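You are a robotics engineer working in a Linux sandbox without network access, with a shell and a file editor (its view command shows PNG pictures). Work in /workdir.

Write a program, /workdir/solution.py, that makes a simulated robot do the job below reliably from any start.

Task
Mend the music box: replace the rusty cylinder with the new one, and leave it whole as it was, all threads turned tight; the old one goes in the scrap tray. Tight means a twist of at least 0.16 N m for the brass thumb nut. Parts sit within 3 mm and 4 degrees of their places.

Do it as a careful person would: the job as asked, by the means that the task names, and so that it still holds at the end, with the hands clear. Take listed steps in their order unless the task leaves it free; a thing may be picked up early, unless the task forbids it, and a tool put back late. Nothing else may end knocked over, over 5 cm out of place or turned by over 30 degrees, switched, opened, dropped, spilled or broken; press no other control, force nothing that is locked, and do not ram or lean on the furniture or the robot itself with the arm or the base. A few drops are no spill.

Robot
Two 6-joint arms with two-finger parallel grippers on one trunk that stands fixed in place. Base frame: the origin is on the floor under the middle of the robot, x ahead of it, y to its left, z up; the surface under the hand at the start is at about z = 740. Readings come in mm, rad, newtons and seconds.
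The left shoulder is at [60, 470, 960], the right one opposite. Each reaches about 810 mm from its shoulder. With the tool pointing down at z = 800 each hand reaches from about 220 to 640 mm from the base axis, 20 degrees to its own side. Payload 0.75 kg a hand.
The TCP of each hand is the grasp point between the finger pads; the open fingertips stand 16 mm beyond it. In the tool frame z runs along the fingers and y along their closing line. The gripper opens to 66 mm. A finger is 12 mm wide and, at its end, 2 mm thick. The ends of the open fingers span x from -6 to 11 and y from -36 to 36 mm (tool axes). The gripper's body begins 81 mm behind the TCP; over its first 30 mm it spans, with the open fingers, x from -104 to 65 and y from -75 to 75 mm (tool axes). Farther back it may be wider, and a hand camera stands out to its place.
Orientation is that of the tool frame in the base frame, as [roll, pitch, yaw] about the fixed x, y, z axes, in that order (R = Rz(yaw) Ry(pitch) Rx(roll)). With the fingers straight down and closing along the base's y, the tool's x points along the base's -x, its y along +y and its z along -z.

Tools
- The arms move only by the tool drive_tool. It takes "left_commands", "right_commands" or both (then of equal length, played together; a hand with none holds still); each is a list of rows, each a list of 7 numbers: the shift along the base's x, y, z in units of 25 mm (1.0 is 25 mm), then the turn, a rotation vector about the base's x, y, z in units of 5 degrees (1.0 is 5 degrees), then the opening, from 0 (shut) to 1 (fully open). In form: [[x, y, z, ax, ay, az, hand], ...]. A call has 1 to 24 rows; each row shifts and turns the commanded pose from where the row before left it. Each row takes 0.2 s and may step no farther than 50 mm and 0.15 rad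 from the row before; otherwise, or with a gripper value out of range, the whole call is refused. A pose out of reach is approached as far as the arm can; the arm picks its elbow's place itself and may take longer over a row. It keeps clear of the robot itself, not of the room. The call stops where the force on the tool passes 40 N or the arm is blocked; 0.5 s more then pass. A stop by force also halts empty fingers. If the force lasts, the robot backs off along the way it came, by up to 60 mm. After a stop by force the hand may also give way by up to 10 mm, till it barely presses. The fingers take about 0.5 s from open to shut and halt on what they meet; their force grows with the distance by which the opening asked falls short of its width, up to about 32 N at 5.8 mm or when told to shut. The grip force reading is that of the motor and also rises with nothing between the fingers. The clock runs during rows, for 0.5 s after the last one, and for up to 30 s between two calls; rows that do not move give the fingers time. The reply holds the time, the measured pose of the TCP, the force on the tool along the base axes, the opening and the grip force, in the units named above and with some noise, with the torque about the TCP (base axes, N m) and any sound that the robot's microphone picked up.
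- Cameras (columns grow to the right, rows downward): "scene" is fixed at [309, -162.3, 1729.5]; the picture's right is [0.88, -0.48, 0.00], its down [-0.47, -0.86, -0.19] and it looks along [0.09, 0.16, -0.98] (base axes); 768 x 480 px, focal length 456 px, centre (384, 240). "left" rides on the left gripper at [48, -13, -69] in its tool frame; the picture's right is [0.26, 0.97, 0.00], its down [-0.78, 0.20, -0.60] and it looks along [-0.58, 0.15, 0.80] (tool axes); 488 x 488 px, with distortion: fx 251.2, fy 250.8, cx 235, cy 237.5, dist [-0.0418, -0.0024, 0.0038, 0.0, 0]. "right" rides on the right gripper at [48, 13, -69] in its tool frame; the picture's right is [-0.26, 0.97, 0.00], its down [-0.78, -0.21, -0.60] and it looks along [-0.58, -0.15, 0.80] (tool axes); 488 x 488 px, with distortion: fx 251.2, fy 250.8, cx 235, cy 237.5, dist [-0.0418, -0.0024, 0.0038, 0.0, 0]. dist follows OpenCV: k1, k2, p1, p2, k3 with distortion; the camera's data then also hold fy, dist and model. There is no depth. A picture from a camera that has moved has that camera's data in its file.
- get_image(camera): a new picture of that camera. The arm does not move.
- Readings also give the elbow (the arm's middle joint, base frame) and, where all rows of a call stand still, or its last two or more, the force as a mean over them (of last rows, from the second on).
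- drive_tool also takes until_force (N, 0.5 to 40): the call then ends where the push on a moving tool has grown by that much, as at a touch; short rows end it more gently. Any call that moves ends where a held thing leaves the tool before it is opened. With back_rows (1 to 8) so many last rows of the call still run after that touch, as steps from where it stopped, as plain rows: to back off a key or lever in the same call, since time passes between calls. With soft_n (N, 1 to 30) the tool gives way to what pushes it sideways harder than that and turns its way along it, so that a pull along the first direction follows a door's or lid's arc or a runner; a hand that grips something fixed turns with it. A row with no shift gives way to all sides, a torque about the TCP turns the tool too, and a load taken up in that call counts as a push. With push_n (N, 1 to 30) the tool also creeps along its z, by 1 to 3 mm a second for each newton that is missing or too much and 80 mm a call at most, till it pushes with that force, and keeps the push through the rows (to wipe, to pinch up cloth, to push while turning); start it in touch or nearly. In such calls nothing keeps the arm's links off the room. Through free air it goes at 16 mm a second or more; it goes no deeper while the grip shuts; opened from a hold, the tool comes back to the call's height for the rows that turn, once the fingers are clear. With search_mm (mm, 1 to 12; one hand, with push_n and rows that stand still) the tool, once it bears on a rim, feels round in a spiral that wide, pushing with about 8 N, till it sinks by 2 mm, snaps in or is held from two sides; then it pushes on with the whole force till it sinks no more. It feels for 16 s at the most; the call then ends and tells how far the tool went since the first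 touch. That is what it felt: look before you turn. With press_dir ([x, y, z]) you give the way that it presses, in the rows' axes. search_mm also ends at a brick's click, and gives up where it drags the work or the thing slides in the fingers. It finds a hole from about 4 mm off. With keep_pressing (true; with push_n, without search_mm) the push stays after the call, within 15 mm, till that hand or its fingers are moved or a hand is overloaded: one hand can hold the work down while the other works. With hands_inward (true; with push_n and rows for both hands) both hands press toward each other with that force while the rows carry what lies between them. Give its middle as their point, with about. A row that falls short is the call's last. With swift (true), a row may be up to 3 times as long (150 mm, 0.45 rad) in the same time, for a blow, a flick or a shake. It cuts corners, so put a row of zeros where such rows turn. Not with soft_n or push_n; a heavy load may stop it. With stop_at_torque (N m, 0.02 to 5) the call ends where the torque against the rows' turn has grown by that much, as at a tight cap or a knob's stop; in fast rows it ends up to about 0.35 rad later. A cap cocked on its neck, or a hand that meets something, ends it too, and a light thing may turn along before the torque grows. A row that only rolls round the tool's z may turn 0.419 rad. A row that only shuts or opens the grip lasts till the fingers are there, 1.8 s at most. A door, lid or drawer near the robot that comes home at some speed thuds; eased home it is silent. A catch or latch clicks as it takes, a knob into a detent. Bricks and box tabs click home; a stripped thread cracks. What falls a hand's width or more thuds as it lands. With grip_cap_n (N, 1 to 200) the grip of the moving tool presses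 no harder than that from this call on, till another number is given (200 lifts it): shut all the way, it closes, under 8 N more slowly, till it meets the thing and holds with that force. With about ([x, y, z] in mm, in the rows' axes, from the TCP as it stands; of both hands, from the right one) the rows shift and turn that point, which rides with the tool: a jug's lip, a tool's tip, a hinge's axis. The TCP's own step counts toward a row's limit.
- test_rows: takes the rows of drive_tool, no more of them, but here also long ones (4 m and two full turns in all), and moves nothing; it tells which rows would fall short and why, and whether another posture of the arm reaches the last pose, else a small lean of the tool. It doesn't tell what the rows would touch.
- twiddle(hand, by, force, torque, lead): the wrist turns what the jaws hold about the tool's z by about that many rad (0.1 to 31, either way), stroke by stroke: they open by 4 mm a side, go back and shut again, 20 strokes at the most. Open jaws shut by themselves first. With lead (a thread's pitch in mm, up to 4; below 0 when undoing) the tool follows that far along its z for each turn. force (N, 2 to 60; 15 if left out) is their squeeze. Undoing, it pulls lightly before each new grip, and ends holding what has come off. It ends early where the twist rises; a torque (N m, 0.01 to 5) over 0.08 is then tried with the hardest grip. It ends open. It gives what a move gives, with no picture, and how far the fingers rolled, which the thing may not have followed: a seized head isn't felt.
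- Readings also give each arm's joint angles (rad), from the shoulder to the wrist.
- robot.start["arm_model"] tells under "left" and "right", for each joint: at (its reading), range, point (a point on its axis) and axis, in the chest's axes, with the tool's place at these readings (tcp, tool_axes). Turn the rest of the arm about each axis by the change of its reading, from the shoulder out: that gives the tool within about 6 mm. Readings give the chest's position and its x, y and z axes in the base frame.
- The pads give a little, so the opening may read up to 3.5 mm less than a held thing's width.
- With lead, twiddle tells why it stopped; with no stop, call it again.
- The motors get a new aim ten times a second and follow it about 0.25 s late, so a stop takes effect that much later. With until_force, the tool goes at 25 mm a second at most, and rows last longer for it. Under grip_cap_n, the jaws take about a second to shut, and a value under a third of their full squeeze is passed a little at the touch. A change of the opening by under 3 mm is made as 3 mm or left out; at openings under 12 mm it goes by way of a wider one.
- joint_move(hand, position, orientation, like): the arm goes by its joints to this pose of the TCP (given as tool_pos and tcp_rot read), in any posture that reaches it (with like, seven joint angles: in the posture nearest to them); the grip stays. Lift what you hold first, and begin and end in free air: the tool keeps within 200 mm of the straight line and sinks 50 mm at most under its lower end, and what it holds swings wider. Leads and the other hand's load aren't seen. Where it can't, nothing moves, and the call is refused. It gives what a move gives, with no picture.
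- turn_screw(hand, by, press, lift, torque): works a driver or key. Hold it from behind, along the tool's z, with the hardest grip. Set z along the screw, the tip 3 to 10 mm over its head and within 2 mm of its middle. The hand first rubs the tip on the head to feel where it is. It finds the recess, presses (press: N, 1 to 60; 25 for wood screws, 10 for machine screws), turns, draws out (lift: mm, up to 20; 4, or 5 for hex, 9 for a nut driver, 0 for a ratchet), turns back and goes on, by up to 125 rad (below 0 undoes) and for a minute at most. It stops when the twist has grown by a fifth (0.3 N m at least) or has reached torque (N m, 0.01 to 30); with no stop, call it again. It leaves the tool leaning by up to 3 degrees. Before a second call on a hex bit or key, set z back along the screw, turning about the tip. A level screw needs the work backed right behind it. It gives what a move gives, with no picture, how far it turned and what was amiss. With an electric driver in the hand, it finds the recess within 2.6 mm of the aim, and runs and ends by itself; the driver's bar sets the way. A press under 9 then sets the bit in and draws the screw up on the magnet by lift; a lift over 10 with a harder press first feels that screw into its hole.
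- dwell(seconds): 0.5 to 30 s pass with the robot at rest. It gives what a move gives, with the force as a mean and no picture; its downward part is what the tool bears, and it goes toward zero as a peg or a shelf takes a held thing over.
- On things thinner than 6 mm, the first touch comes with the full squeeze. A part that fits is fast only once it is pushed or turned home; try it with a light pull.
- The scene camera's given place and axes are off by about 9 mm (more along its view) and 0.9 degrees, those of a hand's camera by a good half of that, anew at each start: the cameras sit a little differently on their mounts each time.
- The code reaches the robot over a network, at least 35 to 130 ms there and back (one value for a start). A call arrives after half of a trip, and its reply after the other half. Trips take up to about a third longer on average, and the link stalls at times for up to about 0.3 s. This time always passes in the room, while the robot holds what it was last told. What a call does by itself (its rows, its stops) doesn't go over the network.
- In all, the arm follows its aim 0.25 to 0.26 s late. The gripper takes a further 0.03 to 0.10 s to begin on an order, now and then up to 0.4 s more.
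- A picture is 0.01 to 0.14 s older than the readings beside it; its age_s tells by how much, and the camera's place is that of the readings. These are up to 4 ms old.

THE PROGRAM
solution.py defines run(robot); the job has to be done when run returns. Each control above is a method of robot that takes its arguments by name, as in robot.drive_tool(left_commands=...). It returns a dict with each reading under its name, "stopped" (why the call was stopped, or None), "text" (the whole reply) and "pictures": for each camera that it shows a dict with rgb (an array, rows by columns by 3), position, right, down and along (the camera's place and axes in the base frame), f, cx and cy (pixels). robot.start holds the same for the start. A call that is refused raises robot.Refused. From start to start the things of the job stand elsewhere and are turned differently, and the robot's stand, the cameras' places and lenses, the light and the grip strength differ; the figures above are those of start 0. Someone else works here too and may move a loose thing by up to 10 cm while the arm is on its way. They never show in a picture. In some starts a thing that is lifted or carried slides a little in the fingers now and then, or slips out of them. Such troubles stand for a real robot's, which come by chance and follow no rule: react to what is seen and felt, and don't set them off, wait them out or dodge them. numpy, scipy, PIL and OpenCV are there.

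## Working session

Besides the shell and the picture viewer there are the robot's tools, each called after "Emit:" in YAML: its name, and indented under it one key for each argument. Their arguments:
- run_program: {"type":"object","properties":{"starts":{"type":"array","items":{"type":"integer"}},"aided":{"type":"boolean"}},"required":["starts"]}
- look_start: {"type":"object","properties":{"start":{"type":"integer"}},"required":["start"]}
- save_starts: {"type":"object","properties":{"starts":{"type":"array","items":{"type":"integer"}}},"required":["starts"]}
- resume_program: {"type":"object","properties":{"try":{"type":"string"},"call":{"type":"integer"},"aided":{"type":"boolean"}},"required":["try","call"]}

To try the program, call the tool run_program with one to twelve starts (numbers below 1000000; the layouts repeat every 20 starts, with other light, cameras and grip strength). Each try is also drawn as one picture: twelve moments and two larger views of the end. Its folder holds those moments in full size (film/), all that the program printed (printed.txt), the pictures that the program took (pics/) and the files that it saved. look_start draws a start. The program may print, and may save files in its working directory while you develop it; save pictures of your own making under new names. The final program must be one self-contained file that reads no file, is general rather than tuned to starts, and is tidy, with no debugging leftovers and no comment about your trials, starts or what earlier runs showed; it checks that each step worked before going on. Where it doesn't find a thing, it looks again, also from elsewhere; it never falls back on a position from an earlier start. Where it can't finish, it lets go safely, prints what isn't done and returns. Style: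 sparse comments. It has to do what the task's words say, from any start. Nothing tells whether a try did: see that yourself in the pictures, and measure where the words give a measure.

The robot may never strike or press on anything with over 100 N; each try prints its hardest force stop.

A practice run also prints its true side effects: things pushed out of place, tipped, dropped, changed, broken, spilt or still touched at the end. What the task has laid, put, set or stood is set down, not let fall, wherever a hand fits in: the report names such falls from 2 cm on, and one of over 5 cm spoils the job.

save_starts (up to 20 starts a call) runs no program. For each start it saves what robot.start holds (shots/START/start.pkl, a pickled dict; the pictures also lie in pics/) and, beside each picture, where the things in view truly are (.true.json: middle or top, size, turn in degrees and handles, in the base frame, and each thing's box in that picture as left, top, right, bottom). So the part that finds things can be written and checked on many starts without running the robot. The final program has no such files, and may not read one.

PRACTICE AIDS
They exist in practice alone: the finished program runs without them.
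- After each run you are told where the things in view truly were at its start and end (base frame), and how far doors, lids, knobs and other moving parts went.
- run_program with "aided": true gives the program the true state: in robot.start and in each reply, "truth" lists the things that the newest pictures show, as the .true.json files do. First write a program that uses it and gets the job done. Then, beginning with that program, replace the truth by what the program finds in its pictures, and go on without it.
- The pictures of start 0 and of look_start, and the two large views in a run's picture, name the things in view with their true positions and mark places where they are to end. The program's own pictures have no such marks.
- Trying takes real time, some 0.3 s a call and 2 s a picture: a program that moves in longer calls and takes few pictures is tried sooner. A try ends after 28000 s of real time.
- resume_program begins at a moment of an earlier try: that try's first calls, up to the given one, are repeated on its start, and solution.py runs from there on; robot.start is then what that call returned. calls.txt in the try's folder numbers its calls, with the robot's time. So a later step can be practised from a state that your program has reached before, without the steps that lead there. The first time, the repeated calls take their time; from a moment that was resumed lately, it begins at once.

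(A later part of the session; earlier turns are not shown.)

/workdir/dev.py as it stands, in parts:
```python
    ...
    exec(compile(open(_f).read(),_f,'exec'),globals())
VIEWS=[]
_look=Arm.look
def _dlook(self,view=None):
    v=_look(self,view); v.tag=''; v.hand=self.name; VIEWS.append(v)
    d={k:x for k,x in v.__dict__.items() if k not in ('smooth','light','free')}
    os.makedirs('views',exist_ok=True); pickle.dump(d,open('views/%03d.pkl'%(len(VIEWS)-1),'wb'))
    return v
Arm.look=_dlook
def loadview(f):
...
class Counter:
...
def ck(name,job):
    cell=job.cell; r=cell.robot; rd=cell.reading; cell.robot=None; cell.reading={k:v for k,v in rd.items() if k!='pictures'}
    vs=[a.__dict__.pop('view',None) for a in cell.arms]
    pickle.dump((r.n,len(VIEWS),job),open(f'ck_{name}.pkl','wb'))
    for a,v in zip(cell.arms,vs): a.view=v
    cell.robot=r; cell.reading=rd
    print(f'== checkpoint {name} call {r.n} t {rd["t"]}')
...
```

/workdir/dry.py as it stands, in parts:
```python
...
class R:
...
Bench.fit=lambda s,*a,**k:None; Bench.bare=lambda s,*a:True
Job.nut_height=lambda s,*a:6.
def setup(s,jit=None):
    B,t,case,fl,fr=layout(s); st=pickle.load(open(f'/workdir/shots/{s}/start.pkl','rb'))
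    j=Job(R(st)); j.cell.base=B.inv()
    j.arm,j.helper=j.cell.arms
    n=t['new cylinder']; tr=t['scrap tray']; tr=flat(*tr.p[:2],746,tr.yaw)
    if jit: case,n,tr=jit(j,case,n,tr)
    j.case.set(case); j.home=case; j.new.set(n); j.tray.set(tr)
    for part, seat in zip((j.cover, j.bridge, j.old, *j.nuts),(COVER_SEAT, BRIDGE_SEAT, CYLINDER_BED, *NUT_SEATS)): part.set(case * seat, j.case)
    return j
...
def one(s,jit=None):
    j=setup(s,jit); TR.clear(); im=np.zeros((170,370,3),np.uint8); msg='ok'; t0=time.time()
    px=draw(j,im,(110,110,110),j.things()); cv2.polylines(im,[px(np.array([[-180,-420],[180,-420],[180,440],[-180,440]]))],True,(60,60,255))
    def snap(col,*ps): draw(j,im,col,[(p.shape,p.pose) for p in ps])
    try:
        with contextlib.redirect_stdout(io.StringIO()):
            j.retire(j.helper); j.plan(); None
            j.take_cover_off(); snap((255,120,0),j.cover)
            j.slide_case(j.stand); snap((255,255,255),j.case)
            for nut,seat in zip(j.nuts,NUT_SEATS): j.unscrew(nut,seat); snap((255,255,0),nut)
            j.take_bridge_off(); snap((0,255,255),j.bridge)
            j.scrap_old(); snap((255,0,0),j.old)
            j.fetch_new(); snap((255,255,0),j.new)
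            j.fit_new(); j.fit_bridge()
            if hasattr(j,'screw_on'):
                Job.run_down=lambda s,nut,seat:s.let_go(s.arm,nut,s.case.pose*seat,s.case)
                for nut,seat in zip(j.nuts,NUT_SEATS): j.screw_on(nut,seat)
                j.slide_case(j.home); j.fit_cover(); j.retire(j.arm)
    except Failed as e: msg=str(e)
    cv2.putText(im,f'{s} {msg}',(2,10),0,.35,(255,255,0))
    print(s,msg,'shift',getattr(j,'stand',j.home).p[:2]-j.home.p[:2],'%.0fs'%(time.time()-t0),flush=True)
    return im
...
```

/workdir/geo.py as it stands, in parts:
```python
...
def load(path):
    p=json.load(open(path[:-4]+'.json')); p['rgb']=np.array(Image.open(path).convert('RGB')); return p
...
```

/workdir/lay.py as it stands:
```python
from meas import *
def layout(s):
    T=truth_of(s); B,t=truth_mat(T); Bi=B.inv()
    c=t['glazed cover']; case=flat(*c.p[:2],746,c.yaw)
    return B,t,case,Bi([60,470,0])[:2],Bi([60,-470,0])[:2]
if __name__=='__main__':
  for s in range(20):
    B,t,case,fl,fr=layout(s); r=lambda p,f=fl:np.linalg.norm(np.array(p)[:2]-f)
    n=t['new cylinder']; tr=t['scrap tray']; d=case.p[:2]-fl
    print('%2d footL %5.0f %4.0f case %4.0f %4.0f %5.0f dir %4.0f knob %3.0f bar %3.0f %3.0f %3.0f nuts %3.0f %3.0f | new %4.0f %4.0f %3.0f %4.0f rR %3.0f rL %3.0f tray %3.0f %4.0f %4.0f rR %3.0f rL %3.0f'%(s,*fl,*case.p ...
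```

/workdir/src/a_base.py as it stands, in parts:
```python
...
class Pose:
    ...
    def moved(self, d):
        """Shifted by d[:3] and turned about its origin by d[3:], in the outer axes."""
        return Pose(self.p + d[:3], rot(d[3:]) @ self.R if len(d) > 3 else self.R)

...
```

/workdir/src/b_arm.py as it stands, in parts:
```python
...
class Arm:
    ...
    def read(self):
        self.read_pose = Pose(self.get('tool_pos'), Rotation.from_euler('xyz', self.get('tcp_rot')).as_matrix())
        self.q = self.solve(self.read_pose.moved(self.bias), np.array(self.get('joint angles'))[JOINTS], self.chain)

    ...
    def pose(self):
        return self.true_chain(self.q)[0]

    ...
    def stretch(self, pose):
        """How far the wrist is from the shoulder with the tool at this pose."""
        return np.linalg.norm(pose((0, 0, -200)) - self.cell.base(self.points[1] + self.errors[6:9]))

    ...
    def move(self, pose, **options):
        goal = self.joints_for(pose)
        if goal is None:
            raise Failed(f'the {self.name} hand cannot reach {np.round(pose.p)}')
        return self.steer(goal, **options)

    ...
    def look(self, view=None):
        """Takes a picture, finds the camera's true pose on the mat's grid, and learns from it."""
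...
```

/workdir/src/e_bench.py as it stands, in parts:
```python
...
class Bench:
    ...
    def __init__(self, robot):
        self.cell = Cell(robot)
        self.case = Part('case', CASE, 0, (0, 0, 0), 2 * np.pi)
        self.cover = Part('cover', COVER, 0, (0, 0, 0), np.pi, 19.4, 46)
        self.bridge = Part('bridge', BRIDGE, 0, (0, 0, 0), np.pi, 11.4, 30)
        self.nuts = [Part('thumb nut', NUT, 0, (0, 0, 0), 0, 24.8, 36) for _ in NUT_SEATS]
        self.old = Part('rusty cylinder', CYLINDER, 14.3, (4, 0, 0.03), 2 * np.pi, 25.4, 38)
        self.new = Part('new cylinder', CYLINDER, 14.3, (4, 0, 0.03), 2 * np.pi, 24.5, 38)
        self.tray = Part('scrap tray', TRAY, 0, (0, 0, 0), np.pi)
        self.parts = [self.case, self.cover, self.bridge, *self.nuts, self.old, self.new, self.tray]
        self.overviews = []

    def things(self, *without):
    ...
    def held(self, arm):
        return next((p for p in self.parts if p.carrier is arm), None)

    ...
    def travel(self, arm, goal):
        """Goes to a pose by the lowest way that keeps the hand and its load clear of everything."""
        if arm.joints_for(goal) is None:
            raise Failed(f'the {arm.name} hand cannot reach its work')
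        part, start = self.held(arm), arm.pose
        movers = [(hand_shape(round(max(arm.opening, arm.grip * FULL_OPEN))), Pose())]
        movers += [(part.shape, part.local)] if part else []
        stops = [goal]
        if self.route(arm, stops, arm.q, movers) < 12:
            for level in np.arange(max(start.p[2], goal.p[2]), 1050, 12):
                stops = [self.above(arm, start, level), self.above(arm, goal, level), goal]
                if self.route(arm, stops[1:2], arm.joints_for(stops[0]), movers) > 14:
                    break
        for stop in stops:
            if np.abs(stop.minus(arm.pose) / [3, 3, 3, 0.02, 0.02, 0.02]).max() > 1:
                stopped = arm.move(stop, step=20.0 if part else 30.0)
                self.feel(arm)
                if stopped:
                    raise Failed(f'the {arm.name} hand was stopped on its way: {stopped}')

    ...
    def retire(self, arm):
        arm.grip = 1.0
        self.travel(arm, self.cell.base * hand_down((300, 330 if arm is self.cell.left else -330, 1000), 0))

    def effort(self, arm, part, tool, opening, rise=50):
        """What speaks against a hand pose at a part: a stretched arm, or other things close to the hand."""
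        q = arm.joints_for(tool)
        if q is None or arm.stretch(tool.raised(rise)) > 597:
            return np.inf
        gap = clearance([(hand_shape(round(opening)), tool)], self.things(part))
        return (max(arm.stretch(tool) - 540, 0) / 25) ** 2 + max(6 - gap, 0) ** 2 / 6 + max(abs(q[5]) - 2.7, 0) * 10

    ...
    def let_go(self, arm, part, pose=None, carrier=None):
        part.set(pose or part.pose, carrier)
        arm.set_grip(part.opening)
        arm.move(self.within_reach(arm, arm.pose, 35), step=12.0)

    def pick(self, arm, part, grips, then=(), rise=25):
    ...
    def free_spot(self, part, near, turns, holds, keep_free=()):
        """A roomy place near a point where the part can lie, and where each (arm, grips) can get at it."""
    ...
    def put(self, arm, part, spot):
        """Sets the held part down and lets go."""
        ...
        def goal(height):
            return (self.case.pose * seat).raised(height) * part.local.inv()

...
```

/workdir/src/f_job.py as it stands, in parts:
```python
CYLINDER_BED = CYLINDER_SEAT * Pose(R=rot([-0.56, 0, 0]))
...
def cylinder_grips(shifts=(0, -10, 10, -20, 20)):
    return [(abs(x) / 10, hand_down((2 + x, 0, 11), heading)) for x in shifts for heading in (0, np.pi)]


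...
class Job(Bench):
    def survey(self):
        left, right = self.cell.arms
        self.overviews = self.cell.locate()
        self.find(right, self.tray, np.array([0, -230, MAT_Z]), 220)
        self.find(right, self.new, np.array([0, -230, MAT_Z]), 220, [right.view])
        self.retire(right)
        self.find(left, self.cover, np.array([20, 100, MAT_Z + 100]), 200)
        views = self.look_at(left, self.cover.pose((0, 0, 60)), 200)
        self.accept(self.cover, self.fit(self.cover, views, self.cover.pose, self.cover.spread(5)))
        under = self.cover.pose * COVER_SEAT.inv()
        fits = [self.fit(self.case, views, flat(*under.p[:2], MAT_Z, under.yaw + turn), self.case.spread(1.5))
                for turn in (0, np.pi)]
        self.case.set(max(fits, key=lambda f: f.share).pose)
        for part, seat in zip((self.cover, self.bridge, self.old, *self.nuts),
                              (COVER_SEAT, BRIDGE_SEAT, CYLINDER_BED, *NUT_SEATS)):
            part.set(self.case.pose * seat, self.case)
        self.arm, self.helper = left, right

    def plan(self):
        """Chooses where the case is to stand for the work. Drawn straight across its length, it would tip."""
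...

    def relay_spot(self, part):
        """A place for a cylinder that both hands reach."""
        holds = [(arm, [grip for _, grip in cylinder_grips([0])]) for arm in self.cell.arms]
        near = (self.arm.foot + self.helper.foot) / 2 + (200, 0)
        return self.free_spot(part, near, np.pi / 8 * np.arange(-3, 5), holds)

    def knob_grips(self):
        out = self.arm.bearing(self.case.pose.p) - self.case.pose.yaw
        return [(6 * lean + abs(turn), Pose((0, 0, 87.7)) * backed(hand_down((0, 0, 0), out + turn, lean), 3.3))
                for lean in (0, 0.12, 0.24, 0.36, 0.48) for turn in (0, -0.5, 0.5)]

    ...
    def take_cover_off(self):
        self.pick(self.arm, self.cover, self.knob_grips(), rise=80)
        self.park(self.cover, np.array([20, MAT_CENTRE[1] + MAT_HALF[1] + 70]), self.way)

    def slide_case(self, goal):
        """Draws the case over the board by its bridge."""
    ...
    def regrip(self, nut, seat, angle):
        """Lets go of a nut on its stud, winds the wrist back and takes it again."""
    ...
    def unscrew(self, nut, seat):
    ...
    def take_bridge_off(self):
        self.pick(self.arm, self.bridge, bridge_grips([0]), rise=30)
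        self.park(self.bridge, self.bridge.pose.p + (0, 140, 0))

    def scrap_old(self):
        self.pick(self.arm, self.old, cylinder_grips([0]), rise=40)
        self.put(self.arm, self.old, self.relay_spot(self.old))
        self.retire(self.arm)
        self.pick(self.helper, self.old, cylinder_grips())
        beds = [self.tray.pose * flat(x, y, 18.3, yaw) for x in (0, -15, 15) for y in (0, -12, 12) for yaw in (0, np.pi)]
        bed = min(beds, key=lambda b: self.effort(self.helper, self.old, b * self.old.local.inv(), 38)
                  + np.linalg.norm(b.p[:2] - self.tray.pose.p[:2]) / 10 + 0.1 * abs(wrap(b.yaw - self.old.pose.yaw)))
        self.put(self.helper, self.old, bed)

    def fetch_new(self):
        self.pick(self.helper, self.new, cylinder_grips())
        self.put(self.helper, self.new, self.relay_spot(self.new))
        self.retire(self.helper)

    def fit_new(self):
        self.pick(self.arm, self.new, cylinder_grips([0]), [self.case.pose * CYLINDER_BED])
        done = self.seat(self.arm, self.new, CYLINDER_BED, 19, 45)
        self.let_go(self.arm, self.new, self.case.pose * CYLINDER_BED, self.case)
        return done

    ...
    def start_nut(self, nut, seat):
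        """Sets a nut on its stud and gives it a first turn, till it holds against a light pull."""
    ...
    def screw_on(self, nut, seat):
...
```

View /workdir/runs/028_start118/film.png

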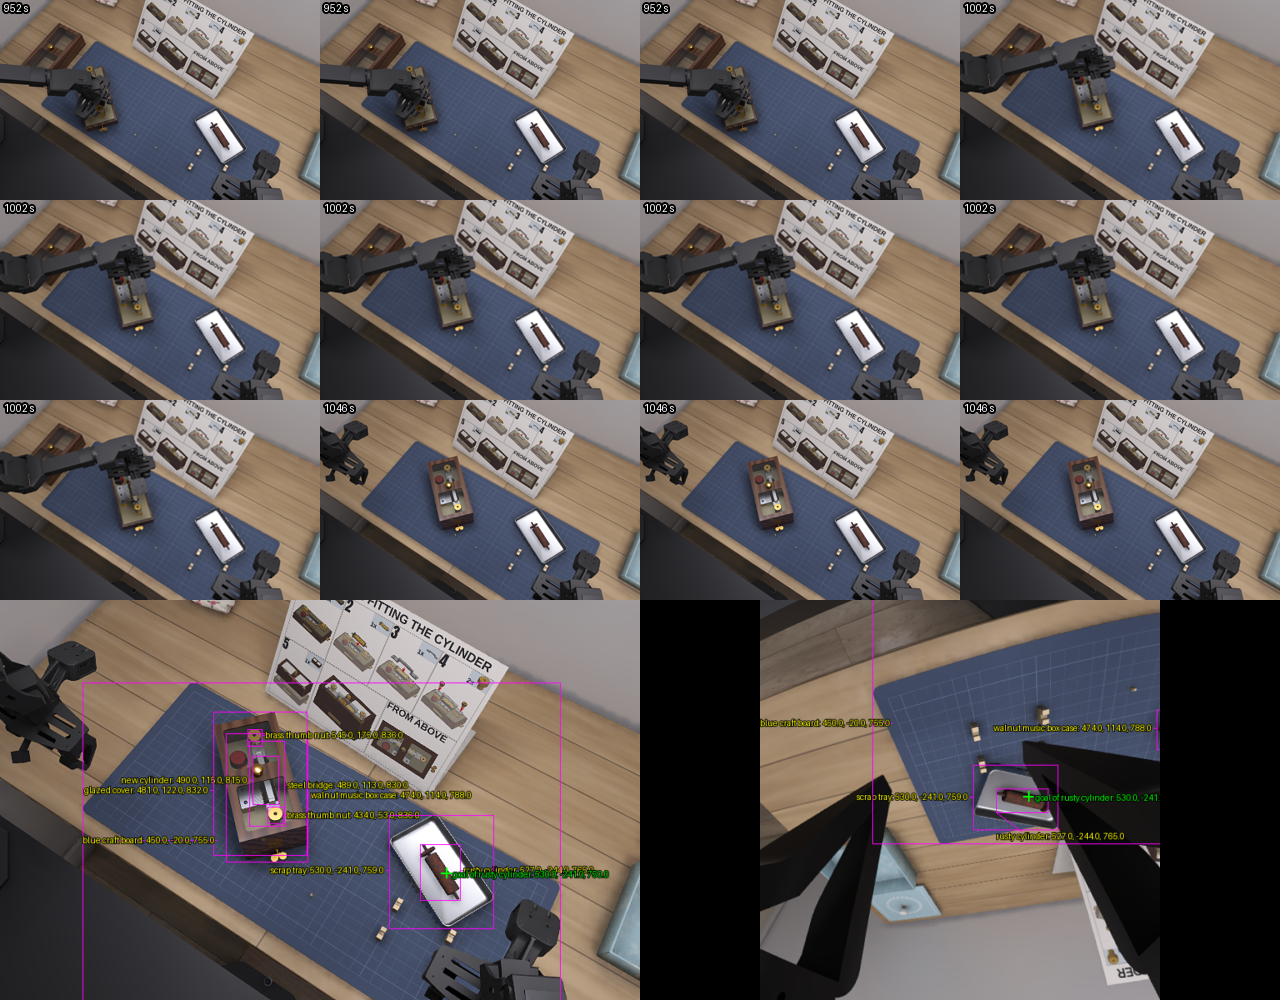

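```bash
cd /workdir; grep -v '^   draw' runs/028_start118/printed.txt | cut -c1-150 | head -130 | tail -75; ls runs/028_start118
```

```text
   fit v112 case     s4.0 share 0.54 n 203 d  -0.0  -0.0   0.0 |   0.0   0.0  -0.0
  c799 t986 l n2 p    0.0  199.8  848.2 tilt 2.3 q5 -1.74 op 11.5 F  -8.3   8.4 -10.4 Tz  0.02 
   board [-0.04 -0.2  -0.13  0.02 -0.01  0.03]
  look v113 grid 2964 0.95 [-0.03 -0.2  -0.14  0.02 -0.01  0.03]
   fit v113 case     s4.0 share 0.53 n 204 d  -0.2  -0.2   0.0 |   0.0   0.0  -0.1
  c801 t988 l n2 p    5.4  191.9  848.0 tilt 2.2 q5 -1.74 op 11.5 F  -8.9   8.3  -9.6 Tz -0.01 
   board [-0.02 -0.19  0.02  0.    0.02 -0.01]
  look v114 grid 3154 0.99 [-0.01 -0.21 -0.    0.    0.02 -0.01]
   fit v114 case     s4.0 share 0.54 n 204 d   0.1  -0.1   0.0 |   0.0   0.0  -0.3
  c803 t989 l n2 p    9.7  184.7  848.0 tilt 2.4 q5 -1.73 op 11.5 F  -8.8   9.6  -9.5 Tz  0.03 
   board [-0.15 -0.02 -0.01 -0.   -0.01  0.  ]
  look v115 grid 3145 0.99 [-0.14 -0.05 -0.03 -0.   -0.01  0.  ]
   fit v115 case     s4.0 share 0.52 n 209 d  -0.1   0.0   0.0 |   0.0   0.0   0.2
  c805 t990 l n2 p   14.2  177.7  848.3 tilt 2.6 q5 -1.72 op 11.5 F  -8.8   9.7  -9.6 Tz  0.05 
   board [ 0.06  0.24 -0.18 -0.01  0.    0.  ]
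  look v116 grid 3224 0.99 [ 0.06  0.21 -0.2  -0.01  0.    0.  ]
   fit v116 case     s4.0 share 0.51 n 209 d   0.0   0.1   0.0 |   0.0   0.0   0.4
  c807 t992 l n2 p   19.0  171.9  848.6 tilt 2.7 q5 -1.72 op 11.5 F  -9.0   8.5 -11.1 Tz  0.03 
   board [-0.18  0.21  0.14 -0.   -0.07 -0.02]
  look v117 grid 3408 0.99 [-0.18  0.2   0.1   0.   -0.07 -0.02]
   fit v117 case     s4.0 share 0.49 n 204 d  -0.0   0.1   0.0 |   0.0   0.0  -0.1
  c809 t993 l n2 p   24.3  164.1  848.7 tilt 2.6 q5 -1.72 op 11.5 F  -8.2  10.0  -9.9 Tz -0.02 
   board [-0.05 -0.16 -0.06  0.   -0.01  0.01]
  look v118 grid 3277 0.98 [-0.06 -0.14 -0.09  0.01 -0.02  0.01]
   fit v118 case     s4.0 share 0.50 n 202 d   0.3  -0.1   0.0 |   0.0   0.0  -0.3
  c811 t994 l n2 p   28.9  158.4  848.8 tilt 2.7 q5 -1.72 op 11.5 F  -8.7   9.1 -10.4 Tz  0.06 
   board [ 0.16  0.08  0.05 -0.01  0.01  0.  ]
  look v119 grid 3155 0.98 [ 0.16  0.07  0.02 -0.    0.01  0.  ]
   fit v119 case     s4.0 share 0.50 n 209 d  -0.3   0.2   0.0 |   0.0   0.0  -0.0
  c813 t995 l n2 p   34.1  152.9  849.0 tilt 2.8 q5 -1.72 op 11.5 F  -9.2   8.9 -11.0 Tz  0.03 
   board [-0.12 -0.01  0.23  0.01 -0.02 -0.  ]
  look v120 grid 3027 0.98 [-0.12 -0.01  0.2   0.01 -0.03 -0.  ]
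   fit v120 case     s4.0 share 0.50 n 206 d  -0.2  -0.2   0.0 |   0.0   0.0  -0.2
  c815 t996 l n2 p   37.9  146.5  848.9 tilt 2.7 q5 -1.71 op 11.5 F -10.0  10.7 -10.4 Tz -0.05 
   board [ 0.06 -0.11 -0.2  -0.   -0.01  0.  ]
  look v121 grid 2928 0.98 [ 0.06 -0.11 -0.2  -0.   -0.02  0.  ]
   fit v121 case     s4.0 share 0.49 n 206 d  -0.1   0.2   0.0 |   0.0   0.0   0.0
  c817 t998 l n2 p   42.3  141.1  849.1 tilt 2.7 q5 -1.71 op 11.5 F -12.7  12.0  -8.0 Tz -0.02 
   board [-0.33  0.2   0.03  0.03 -0.01 -0.02]
  look v122 grid 2779 0.98 [-0.32  0.19  0.    0.03 -0.02 -0.02]
   fit v122 case     s4.0 share 0.46 n 208 d  -0.3   0.2   0.0 |   0.0   0.0   0.1
  c819 t998 l n1 p   40.2  142.8  848.1 tilt 3.6 q5 -1.71 op 11.7 F  -5.6   5.7  -0.7 Tz -0.11 
 > let_go l bridge
  c820 t999 l n1 p   41.3  142.3  849.7 tilt 3.3 q5 -1.70 op 29.7 F  -5.8   4.0   0.0 Tz -0.04 
  c821 t1001 l n5 p   42.0  141.5  883.7 tilt 3.8 q5 -1.70 op 29.7 F  -3.1   1.7  -1.2 Tz  0.01 
  c822 t1002 l n2 p   38.7  142.7  900.7 tilt 4.5 q5 -1.70 op 65.7 F  -0.2   0.4  -2.7 Tz  0.00 
  look v123 grid 3499 0.99 [ 0.18 -0.32  0.02  0.01  0.01  0.05]
   fit v123 case     s4.0 share 0.59 n 398 d  -0.5   1.0   0.0 |   0.0   0.0  -0.1
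===== [-0.14  0.53  0.    0.    0.   -0.3 ] [-446.97   25.17    0.  ]
== checkpoint back call 823 t 1002.0
 > pick l cover  
 > reach_for l cover  
 > travel l [ 21.5 523.8 891. ]
  c824 t1006 l n15 p   22.1  524.5  897.2 tilt 0.6 q5 -1.63 op 65.7 F   4.2   0.6  -0.1 Tz  0.02 
  look v124 grid 996 0.99 [-0.11 -0.23 -0.84 -0.06 -0.04  0.02]
   fit v124 cover    s4.0 share 0.64 n 366 d   0.1  -0.1   0.0 |   0.0   0.0   0.0
  c826 t1008 l n6 p   22.3  522.9  857.4 tilt 0.3 q5 -1.64 op 45.7 F   1.4   0.1   1.3 Tz  0.03 
  look v125 grid 638 0.98 [ 0.05 -0.04 -0.37 -0.06  0.02  0.09]
   fit v125 cover    s2.0 share 0.61 n 263 d   0.1  -0.1   0.0 |   0.0   0.0  -0.0
  c828 t1010 l n6 p   22.1  524.8  843.4 tilt 0.1 q5 -1.64 op 45.7 F   0.5   0.1   1.9 Tz -0.02 
 > creep l [ 21.7 523.6 831. ]    
  c829 t1011 l n1 p   21.0  524.5  840.6 tilt 0.1 q5 -1.64 op 45.7 F   1.0   0.6   0.8 Tz -0.05 
  c830 t1012 l n1 p   20.6  524.6  837.3 tilt 0.3 q5 -1.64 op 45.7 F  -0.1   0.8   1.4 Tz  0.01 
  c831 t1013 l n1 p   21.0  524.4  835.2 tilt 0.3 q5 -1.64 op 45.7 F   0.0   0.9   1.0 Tz -0.03 
  c832 t1014 l n1 p   21.1  524.2  833.9 tilt 0.3 q5 -1.64 op 45.7 F   0.2  -0.2   1.3 Tz -0.03 
  c833 t1014 l n1 p   21.2  522.8  832.5 tilt 0.4 q5 -1.64 op 45.7 F  -1.8  -0.5   1.3 Tz -0.03 
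  c834 t1015 l n1 p   21.3  522.8  832.4 tilt 0.4 q5 -1.64 op 45.7 F   0.1   0.1   1.2 Tz -0.08 
  c835 t1016 l n1 p   21.9  523.1  829.7 tilt 0.3 q5 -1.64 op 45.7 F  -0.1  -0.3   1.3 Tz -0.01 
 < creep left -1.3
  c836 t1017 l n1 p   22.4  523.1  829.6 tilt 0.3 q5 -1.64 op 21.1 F   0.4  -0.8   2.9 Tz -0.03 
  look v126 grid 233 0.99 [-0.48 -0.83 -0.09  0.06 -0.01  0.02]
   fit v126 cover    s2.0 share 0.65 n 183 d   0.5   0.5   0.3 |   0.2  -0.0   0.0
 > lift l 
  c838 t1019 l n8 p   21.6  523.0  843.4 tilt 0.6 q5 -1.63 op 21.1 F  -0.5  -0.7  -4.6 Tz  0.01 
  c839 t1020 l n1 p   22.6  523.1  855.8 tilt 0.3 q5 -1.64 op 21.1 F  -0.3   0.1  -4.0 Tz  0.05 
calls.txt
ck_back.pkl
ck_cover.pkl
film
film.png
pics
printed.txt
solution.py
views
```

```bash
cd /workdir
python3 - <<'E'
import re
s=open('dry.py').read()
s=s.replace("Job.nut_height=lambda s,*a:6.","""Job.nut_height=lambda s,*a:6.
def fake_draw(s,goal):
    t=s.arm.pose.moved(goal.p-s.case.pose.p); s.case.set(goal); s.arm.move(t)
Job.draw=fake_draw; Job.comes_off=lambda s:True
def fake_screw(s,nut,seat):
    Job.comes_off=lambda s:False
    s.start_nut(nut,seat); s.regrip(nut,seat,2.65); s.let_go(s.arm,nut,s.case.pose*seat,s.case)
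    Job.comes_off=lambda s:True
Job.screw_on=fake_screw; Arm.nudge=lambda s,*a:None""")
open('dry.py','w').write(s)
E
time python3 dry.py 2>&1 | tail -30
```

```text
0 ok shift [-24.  96.] 19s
1 ok shift [-16.  72.] 18s
2 ok shift [-80.  72.] 19s
3 ok shift [-24.  48.] 18s
4 the right hand cannot reach its work shift [0. 0.] 17s
5 ok shift [0. 0.] 18s
6 ok shift [-40.  40.] 16s
7 ok shift [-24.  80.] 18s
8 ok shift [-64.  72.] 19s
9 ok shift [-64. 144.] 20s
10 ok shift [0. 0.] 19s
11 ok shift [-40.  88.] 19s
12 ok shift [0. 0.] 18s
13 ok shift [0. 0.] 16s
14 ok shift [-24.  32.] 16s
15 ok shift [-40.  32.] 17s
16 ok shift [-72. 160.] 18s
17 ok shift [  0. 112.] 17s
18 ok shift [-16. 160.] 15s
19 ok shift [-56.  72.] 17s
real	5m55.970s
user	5m53.508s
sys	0m0.177s
```

View /workdir/v/o1.png

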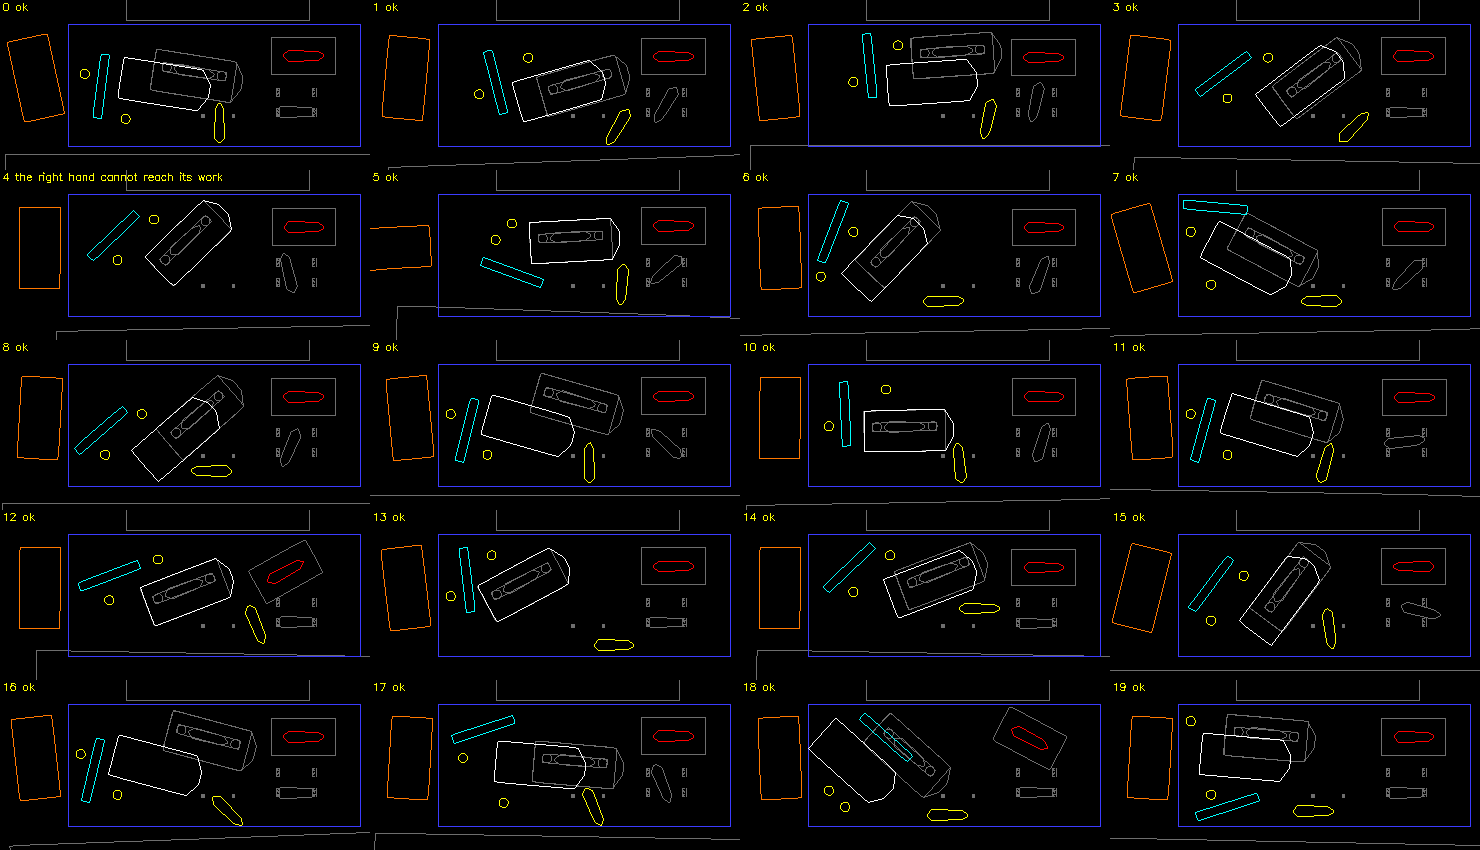

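```bash
cd /workdir; cat > t4.py <<'E'
from dry import *
import traceback
j=setup(4)
with contextlib.redirect_stdout(io.StringIO()) as f:
    try:
        j.retire(j.helper); j.plan(); j.take_cover_off()
        for nut,seat in zip(j.nuts,NUT_SEATS): j.unscrew(nut,seat)
        j.take_bridge_off(); j.scrap_old(); j.fetch_new()
    except Failed: tb=traceback.format_exc()
print(f.getvalue()[-900:]); print(tb[-900:]); print(j.helper.foot,j.arm.foot, j.new.pose.p,j.new.pose.yaw,j.new.local.p,j.new.local.yaw)
E
python3 t4.py
```

```text
 l thumb nut [106. 188. 746.]
 > pick l bridge 
 > reach_for l bridge  
 > travel l [ 44.3  96.  906.5]
 > lift l 
 > put l bridge [ 58. 308. 746.]
 > travel l [ 58.  308.  799.5]
 > let_go l bridge [ 58. 308. 746.]
 > pick l rusty cylinder 
 > reach_for l rusty cylinder  
 > travel l [ 72.8 120.7 874.5]
 > lift l 
 > put l rusty cylinder [-122.  -136.   760.3]
 > travel l [-120.6 -134.6  796.3]
 > let_go l rusty cylinder [-122.  -136.   760.3]
 > travel l [-103.8  168.2 1000. ]
 > pick r rusty cylinder 
 > reach_for r rusty cylinder  
 > travel r [-120.6 -134.6  831.3]
 > lift r 
 > put r rusty cylinder [  83.6 -252.6  764.3]
 > travel r [  83.6 -254.6  800.3]
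 > let_go r rusty cylinder [  83.6 -252.6  764.3]
 > pick r new cylinder 
 > reach_for r new cylinder  
 > travel r [ -50.3 -206.5  831. ]
 > lift r 
 > put r new cylinder [-122.  -136.   760.3]
 > travel r [-121.  -134.3  796.3]

Traceback (most recent call last):
  File "/workdir/t4.py", line 8, in <module>
    j.take_bridge_off(); j.scrap_old(); j.fetch_new()
                                        ~~~~~~~~~~~^^
  File "/workdir/src/f_job.py", line 199, in fetch_new
    self.put(self.helper, self.new, self.relay_spot(self.new))
    ~~~~~~~~^^^^^^^^^^^^^^^^^^^^^^^^^^^^^^^^^^^^^^^^^^^^^^^^^^
  File "/workdir/dev.py", line 65, in g
    r=f(self,*a,**k)
  File "/workdir/src/e_bench.py", line 324, in put
    self.travel(arm, spot.raised(25) * part.local.inv())
    ~~~~~~~~~~~^^^^^^^^^^^^^^^^^^^^^^^^^^^^^^^^^^^^^^^^^
  File "/workdir/dev.py", line 65, in g
    r=f(self,*a,**k)
  File "/workdir/src/e_bench.py", line 163, in travel
    raise Failed(f'the {arm.name} hand cannot reach its work')
dev.Failed: the right hand cannot reach its work

[-329.69 -635.83] [-346.47  304.02] [ -52.22 -206.94  785.  ] 0.24434609499650167 [-2. -0. 11.] -5.968684153194738e-10
```

```bash
cd /workdir; cat lay.py; python3 - <<'E'
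from lay import *
for s in range(20):
    B,t,case,fl,fr=layout(s); n=t['new cylinder']; print(s,n.p,round(np.degrees(n.yaw)))
E
cat shots/4/pics/*right*.true.json | python3 -c "
import json,sys
for x in json.load(sys.stdin): print(x) if 'cyl' in str(x) else 0"
```

```text
from meas import *
def layout(s):
    T=truth_of(s); B,t=truth_mat(T); Bi=B.inv()
    c=t['glazed cover']; case=flat(*c.p[:2],746,c.yaw)
    return B,t,case,Bi([60,470,0])[:2],Bi([60,-470,0])[:2]
if __name__=='__main__':
  for s in range(20):
    B,t,case,fl,fr=layout(s); r=lambda p,f=fl:np.linalg.norm(np.array(p)[:2]-f)
    n=t['new cylinder']; tr=t['scrap tray']; d=case.p[:2]-fl
    print('%2d footL %5.0f %4.0f case %4.0f %4.0f %5.0f dir %4.0f knob %3.0f bar %3.0f %3.0f %3.0f nuts %3.0f %3.0f | new %4.0f %4.0f %3.0f %4.0f rR %3.0f rL %3.0f tray %3.0f %4.0f %4.0f rR %3.0f rL %3.0f'%(s,*fl,*case.p[:2],np.degrees(case.yaw),np.degrees(np.arctan2(d[1],d[0])),r(case.p),r(case((-40,12,0))),r(case((0,12,0))),r(case((40,12,0))),r(case((-82,12,0))),r(case((82,12,0))),*n.p,np.degrees(n.yaw),r(n.p,fr),r(n.p),*tr.p[:2],np.degrees(tr.yaw),r(tr.p,fr),r(tr.p)))
0 [ -78. -230.  767.] -90
1 [ -56.72 -228.12  760.  ] 149
2 [ -49. -228.  760.] 167
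3 [ -79.19 -229.65  767.  ] -90
4 [ -52.22 -206.94  760.  ] 14
5 [ -42.39 -229.67  760.  ] 131
6 [ -57.63 -241.04  760.  ] -21
7 [ -57.75 -234.05  760.  ] 135
8 [ -65. -212.  760.] 157
9 [ -53. -230.  760.] 46
10 [ -50.54 -245.92  760.  ] -17
11 [ -48.09 -224.2   760.  ] -84
12 [ -78.21 -230.67  767.  ] -90
13 [ -79. -230.  767.] -90
14 [ -82.19 -229.6   767.  ] -90
15 [ -46. -272.  760.] -104
16 [ -80.67 -229.96  767.  ] -90
17 [ -52.99 -218.11  760.  ] -158
18 [ -79. -230.  767.] -90
19 [ -80.19 -229.64  767.  ] -90
```

```bash
cd /workdir; cp -r src src_bak028; python3 - <<'E'
s=open('src/f_job.py').read()
s=s.replace('''    def relay_spot(self, part):
        """A place for a cylinder that both hands reach."""
        holds = [(arm, [grip for _, grip in cylinder_grips([0])]) for arm in self.cell.arms]
        near = (self.arm.foot + self.helper.foot) / 2 + (200, 0)
        return self.free_spot(part, near, np.pi / 8 * np.arange(-3, 5), holds)
''','''    def fetch(self, arm, part, grips, then=(), rise=25):
        """Picks a part up. If it lies out of this hand's reach, the other one first puts it between them."""
        if min(self.effort(arm, part, part.pose * grip, part.opening) for _, grip in grips) > 8:
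            other = self.helper if arm is self.arm else self.arm
            if other.stretch(part.pose * grips[0][1]) < arm.stretch(part.pose * grips[0][1]):
                self.pick(other, part, grips, rise=rise)
                holds = [(other, [part.local.inv()]), (arm, [grip for _, grip in grips[:2]])]
                between = (arm.foot + other.foot) / 2 + (200, 0)
                self.put(other, part, self.free_spot(part, between, np.pi / 8 * np.arange(-6, 7), holds))
        self.pick(arm, part, grips, then, rise)
''')
s=s.replace('''        self.pick(self.arm, self.cover, self.knob_grips(), rise=80)
''','''        self.pick(self.arm, self.cover, self.knob_grips(), rise=80)
        self.plan()
''')
s=s.replace('''        self.pick(self.arm, self.old, cylinder_grips([0]), rise=40)
        self.put(self.arm, self.old, self.relay_spot(self.old))
        self.retire(self.arm)
        self.pick(self.helper, self.old, cylinder_grips())
''','''        self.fetch(self.helper, self.old, cylinder_grips([0]), rise=40)
''')
s=s.replace('''    def fetch_new(self):
        self.pick(self.helper, self.new, cylinder_grips())
        self.put(self.helper, self.new, self.relay_spot(self.new))
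        self.retire(self.helper)

''','')
s=s.replace('''        self.pick(self.arm, self.new, cylinder_grips([0]), [self.case.pose * CYLINDER_BED])
''','''        self.fetch(self.arm, self.new, cylinder_grips(), [self.case.pose * CYLINDER_BED])
''')
s=s.replace("        self.retire(right)\n","")
open('src/f_job.py','w').write(s)

s=open('src/e_bench.py').read()
s=s.replace('''        self.overviews = []
''','''        self.overviews, self.busy = [], None
''')
s=s.replace('''        part, start = self.held(arm), arm.pose
        movers''','''        if self.busy not in (None, arm):
            self.retire(self.busy)
        part, start, self.busy = self.held(arm), arm.pose, arm
        movers''')
open('src/e_bench.py','w').write(s)

s=open('dev.py').read()
s=s.replace("VIEWS=[]","""VIEWS=[]
import builtins
LOGF=[None]
def say(*a): builtins.print(*a); print(*a) if LOGF[0] else None
def print(*a,**k):
    if LOGF[0]: builtins.print(*a,file=LOGF[0],flush=True)
    else: builtins.print(*a,**k)
def tofile(): LOGF[0]=open('log.txt','w')""")
s+='''
import traceback
def flow(j):
    N=list(zip(j.nuts,NUT_SEATS))
    return [('survey',j.survey),('open',j.take_cover_off),('slid',lambda:j.slide_case(j.stand)),('nut0',lambda:j.unscrew(*N[0])),('nut1',lambda:j.unscrew(*N[1])),
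      ('bridge',j.take_bridge_off),('scrap',j.scrap_old),('new',j.fit_new),('bridge2',j.fit_bridge),('on0',lambda:j.screw_on(*N[0])),('on1',lambda:j.screw_on(*N[1])),
      ('back',lambda:j.slide_case(j.home)),('cover',j.fit_cover),('end',lambda:j.retire(j.arm))]
def play(j,after=None,until=None):
    steps=flow(j); names=[n for n,_ in steps]
    for name,step in steps[names.index(after)+1 if after else 0:names.index(until)+1 if until else None]:
        try: r=step()
        except Exception as e:
            print(traceback.format_exc()); say('FAILED in',name,repr(e),getattr(e.args[0],'name',''),'call',j.cell.robot.n); ck('fail',j)
            for a in j.cell.arms: a.look()
            return
        if r is False: say('step',name,'returned False')
        ck(name,j)
    say('done',j.cell.robot.n,j.cell.reading['t'])
'''
open('dev.py','w').write(s)
s=open('dry.py').read()
s=s.replace("j.retire(j.helper); j.plan(); None","j.retire(j.helper)").replace("            j.fetch_new(); snap((255,255,0),j.new)\n","")
open('dry.py','w').write(s)
E
cat > solution.py <<'E'
import sys; sys.path.insert(0,'/workdir')
from dev import *
def run(robot):
    tofile(); play(Job(Counter(robot)))
E
time python3 dry.py 4 5 9 13 2>&1 | tail
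```

```text
4 ok shift [0. 0.] 19s
5 ok shift [0. 0.] 18s
9 ok shift [-64. 144.] 18s
13 ok shift [0. 0.] 16s
real	1m11.914s
user	1m11.436s
sys	0m0.075s
```

Emit:
run_program:
  starts: [200,201,202,204]
  aided: true

```text
start 200: the program ran to its end; ended at 1289 s after 1061 calls; force stops 0; side effects: none; picture: runs/029_start200/film.png
truly, at the start (base frame, mm): walnut music box case middle [416.0, 78.0, 788.0], turned -99.0 degrees; new cylinder middle [311.0, -214.0, 767.0], turned -90.0 degrees; steel bridge middle [429.0, 86.0, 830.0], turned -99.0 degrees; glazed cover middle [417.0, 88.0, 832.0], turned -99.0 degrees; brass thumb nut middle [443.0, 167.0, 836.0], turned -99.0 degrees; brass thumb nut middle [416.0, 5.0, 836.0], turned -99.0 degrees; rusty cylinder middle [429.0, 86.0, 815.0], turned -99.0 degrees; scrap tray top [476.0, -235.0, 750.0], turned -90.0 degrees; blue craft board middle [389.0, 26.0, 755.0], turned -90.0 degrees; scrap tray middle [476.0, -235.0, 759.0], turned -90.0 degrees
truly, at the end (base frame, mm): walnut music box case middle [417.0, 80.0, 788.0], turned -99.0 degrees; new cylinder middle [430.0, 88.0, 815.0], turned -99.0 degrees; steel bridge middle [430.0, 88.0, 830.0], turned -99.0 degrees; glazed cover middle [418.0, 90.0, 832.0], turned -99.0 degrees; brass thumb nut middle [444.0, 169.0, 836.0], turned 108.0 degrees; brass thumb nut middle [417.0, 7.0, 836.0], turned 128.0 degrees; rusty cylinder middle [474.0, -234.0, 765.0], turned 91.0 degrees; scrap tray top [476.0, -235.0, 750.0], turned -90.0 degrees; scrap tray middle [476.0, -235.0, 759.0], turned -90.0 degrees; blue craft board middle [389.0, 26.0, 755.0], turned -90.0 degrees; keepsake box middle [595.0, -550.0, 764.0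], turned -90.0 degrees
done 1061 1289.1

start 201: the program ran to its end; ended at 1029 s after 841 calls; force stops 0; side effects: none; picture: runs/029_start201/film.png
truly, at the start (base frame, mm): walnut music box case middle [409.0, 54.0, 788.0], turned -76.0 degrees; new cylinder middle [342.0, -181.0, 760.0], turned 147.0 degrees; steel bridge middle [418.0, 67.0, 830.0], turned -76.0 degrees; glazed cover middle [407.0, 65.0, 832.0], turned -76.0 degrees; brass thumb nut middle [399.0, 147.0, 836.0], turned -76.0 degrees; brass thumb nut middle [438.0, -12.0, 836.0], turned -76.0 degrees; rusty cylinder middle [418.0, 67.0, 815.0], turned -76.0 degrees; scrap tray top [483.0, -210.0, 750.0], turned -92.0 degrees; blue craft board middle [407.0, 55.0, 755.0], turned -92.0 degrees; scrap tray middle [483.0, -210.0, 759.0], turned -92.0 degrees; music box leaflet middle [725.0, 38.0, 873.0], turned -87.0 degrees
truly, at the end (base frame, mm): walnut music box case middle [386.0, 127.0, 788.0], turned -76.0 degrees; new cylinder middle [395.0, 139.0, 815.0], turned -76.0 degrees; steel bridge middle [396.0, 140.0, 830.0], turned -76.0 degrees; glazed cover middle [449.0, 580.0, 787.0], turned -8.0 degrees; brass thumb nut middle [375.0, 220.0, 836.0], turned 133.0 degrees; brass thumb nut middle [493.0, 205.0, 759.0], turned 177.0 degrees; rusty cylinder middle [482.0, -208.0, 765.0], turned -91.0 degrees; scrap tray top [483.0, -209.0, 750.0], turned -92.0 degrees; blue craft board middle [407.0, 56.0, 755.0], turned -92.0 degrees; music box leaflet middle [725.0, 38.0, 873.0], turned -87.0 degrees; scrap tray middle [483.0, -209.0, 759.0], turned -92.0 degrees
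FAILED in on1 Slipped(<dev.Part object at 0x7f3b511f5350>) thumb nut call 839

start 202: the program ran to its end; ended at 1185 s after 995 calls; force stops 0; side effects: none; picture: runs/029_start202/film.png
truly, at the start (base frame, mm): walnut music box case middle [450.0, 34.0, 788.0], turned -86.0 degrees; new cylinder middle [313.0, -199.0, 760.0], turned 167.0 degrees; steel bridge middle [462.0, 46.0, 830.0], turned -86.0 degrees; glazed cover middle [450.0, 45.0, 832.0], turned -86.0 degrees; brass thumb nut middle [456.0, 127.0, 836.0], turned -86.0 degrees; brass thumb nut middle [467.0, -36.0, 836.0], turned -86.0 degrees; rusty cylinder middle [462.0, 46.0, 815.0], turned -86.0 degrees; scrap tray top [444.0, -223.0, 750.0], turned -90.0 degrees; blue craft board middle [362.0, 39.0, 755.0], turned -90.0 degrees; scrap tray middle [444.0, -223.0, 759.0], turned -90.0 degrees; music box leaflet middle [667.0, -32.0, 873.0], turned -89.0 degrees
truly, at the end (base frame, mm): walnut music box case middle [451.0, 35.0, 788.0], turned -86.0 degrees; new cylinder middle [462.0, 47.0, 815.0], turned -86.0 degrees; steel bridge middle [463.0, 47.0, 830.0], turned -86.0 degrees; glazed cover middle [452.0, 45.0, 832.0], turned -86.0 degrees; brass thumb nut middle [457.0, 128.0, 836.0], turned 136.0 degrees; brass thumb nut middle [468.0, -35.0, 836.0], turned 137.0 degrees; rusty cylinder middle [443.0, -222.0, 765.0], turned 90.0 degrees; scrap tray top [444.0, -223.0, 750.0], turned -90.0 degrees; scrap tray middle [444.0, -223.0, 759.0], turned -90.0 degrees; blue craft board middle [361.0, 40.0, 755.0], turned -90.0 degrees; keepsake box middle [545.0, -550.0, 764.0], turned -90.0 degrees
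done 995 1185.0

start 204: the program ran to its end; ended at 19 s after 17 calls; force stops 0; side effects: none; picture: runs/029_start204/film.png
truly, at the start (base frame, mm): walnut music box case middle [446.0, 239.0, 788.0], turned -47.0 degrees; new cylinder middle [345.0, -46.0, 760.0], turned 13.0 degrees; steel bridge middle [447.0, 255.0, 830.0], turned -47.0 degrees; glazed cover middle [438.0, 246.0, 832.0], turned -47.0 degrees; brass thumb nut middle [392.0, 315.0, 836.0], turned -47.0 degrees; brass thumb nut middle [503.0, 194.0, 836.0], turned -47.0 degrees; rusty cylinder middle [447.0, 255.0, 815.0], turned -47.0 degrees; scrap tray top [480.0, -95.0, 750.0], turned -91.0 degrees; scrap tray middle [480.0, -95.0, 759.0], turned -91.0 degrees; blue craft board middle [401.0, 169.0, 755.0], turned -91.0 degrees; music box leaflet middle [755.0, 167.0, 873.0], turned -97.0 degrees
truly, at the end (base frame, mm): walnut music box case middle [446.0, 239.0, 788.0], turned -47.0 degrees; new cylinder middle [345.0, -46.0, 760.0], turned 13.0 degrees; steel bridge middle [447.0, 255.0, 830.0], turned -47.0 degrees; glazed cover middle [438.0, 246.0, 832.0], turned -47.0 degrees; brass thumb nut middle [392.0, 315.0, 836.0], turned -47.0 degrees; brass thumb nut middle [503.0, 194.0, 836.0], turned -47.0 degrees; rusty cylinder middle [447.0, 255.0, 815.0], turned -47.0 degrees; scrap tray top [480.0, -95.0, 750.0], turned -91.0 degrees; scrap tray middle [480.0, -95.0, 759.0], turned -91.0 degrees; blue craft board middle [401.0, 169.0, 755.0], turned -91.0 degrees
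FAILED in survey Failed('the left hand does not find the craft board')  call 15
```

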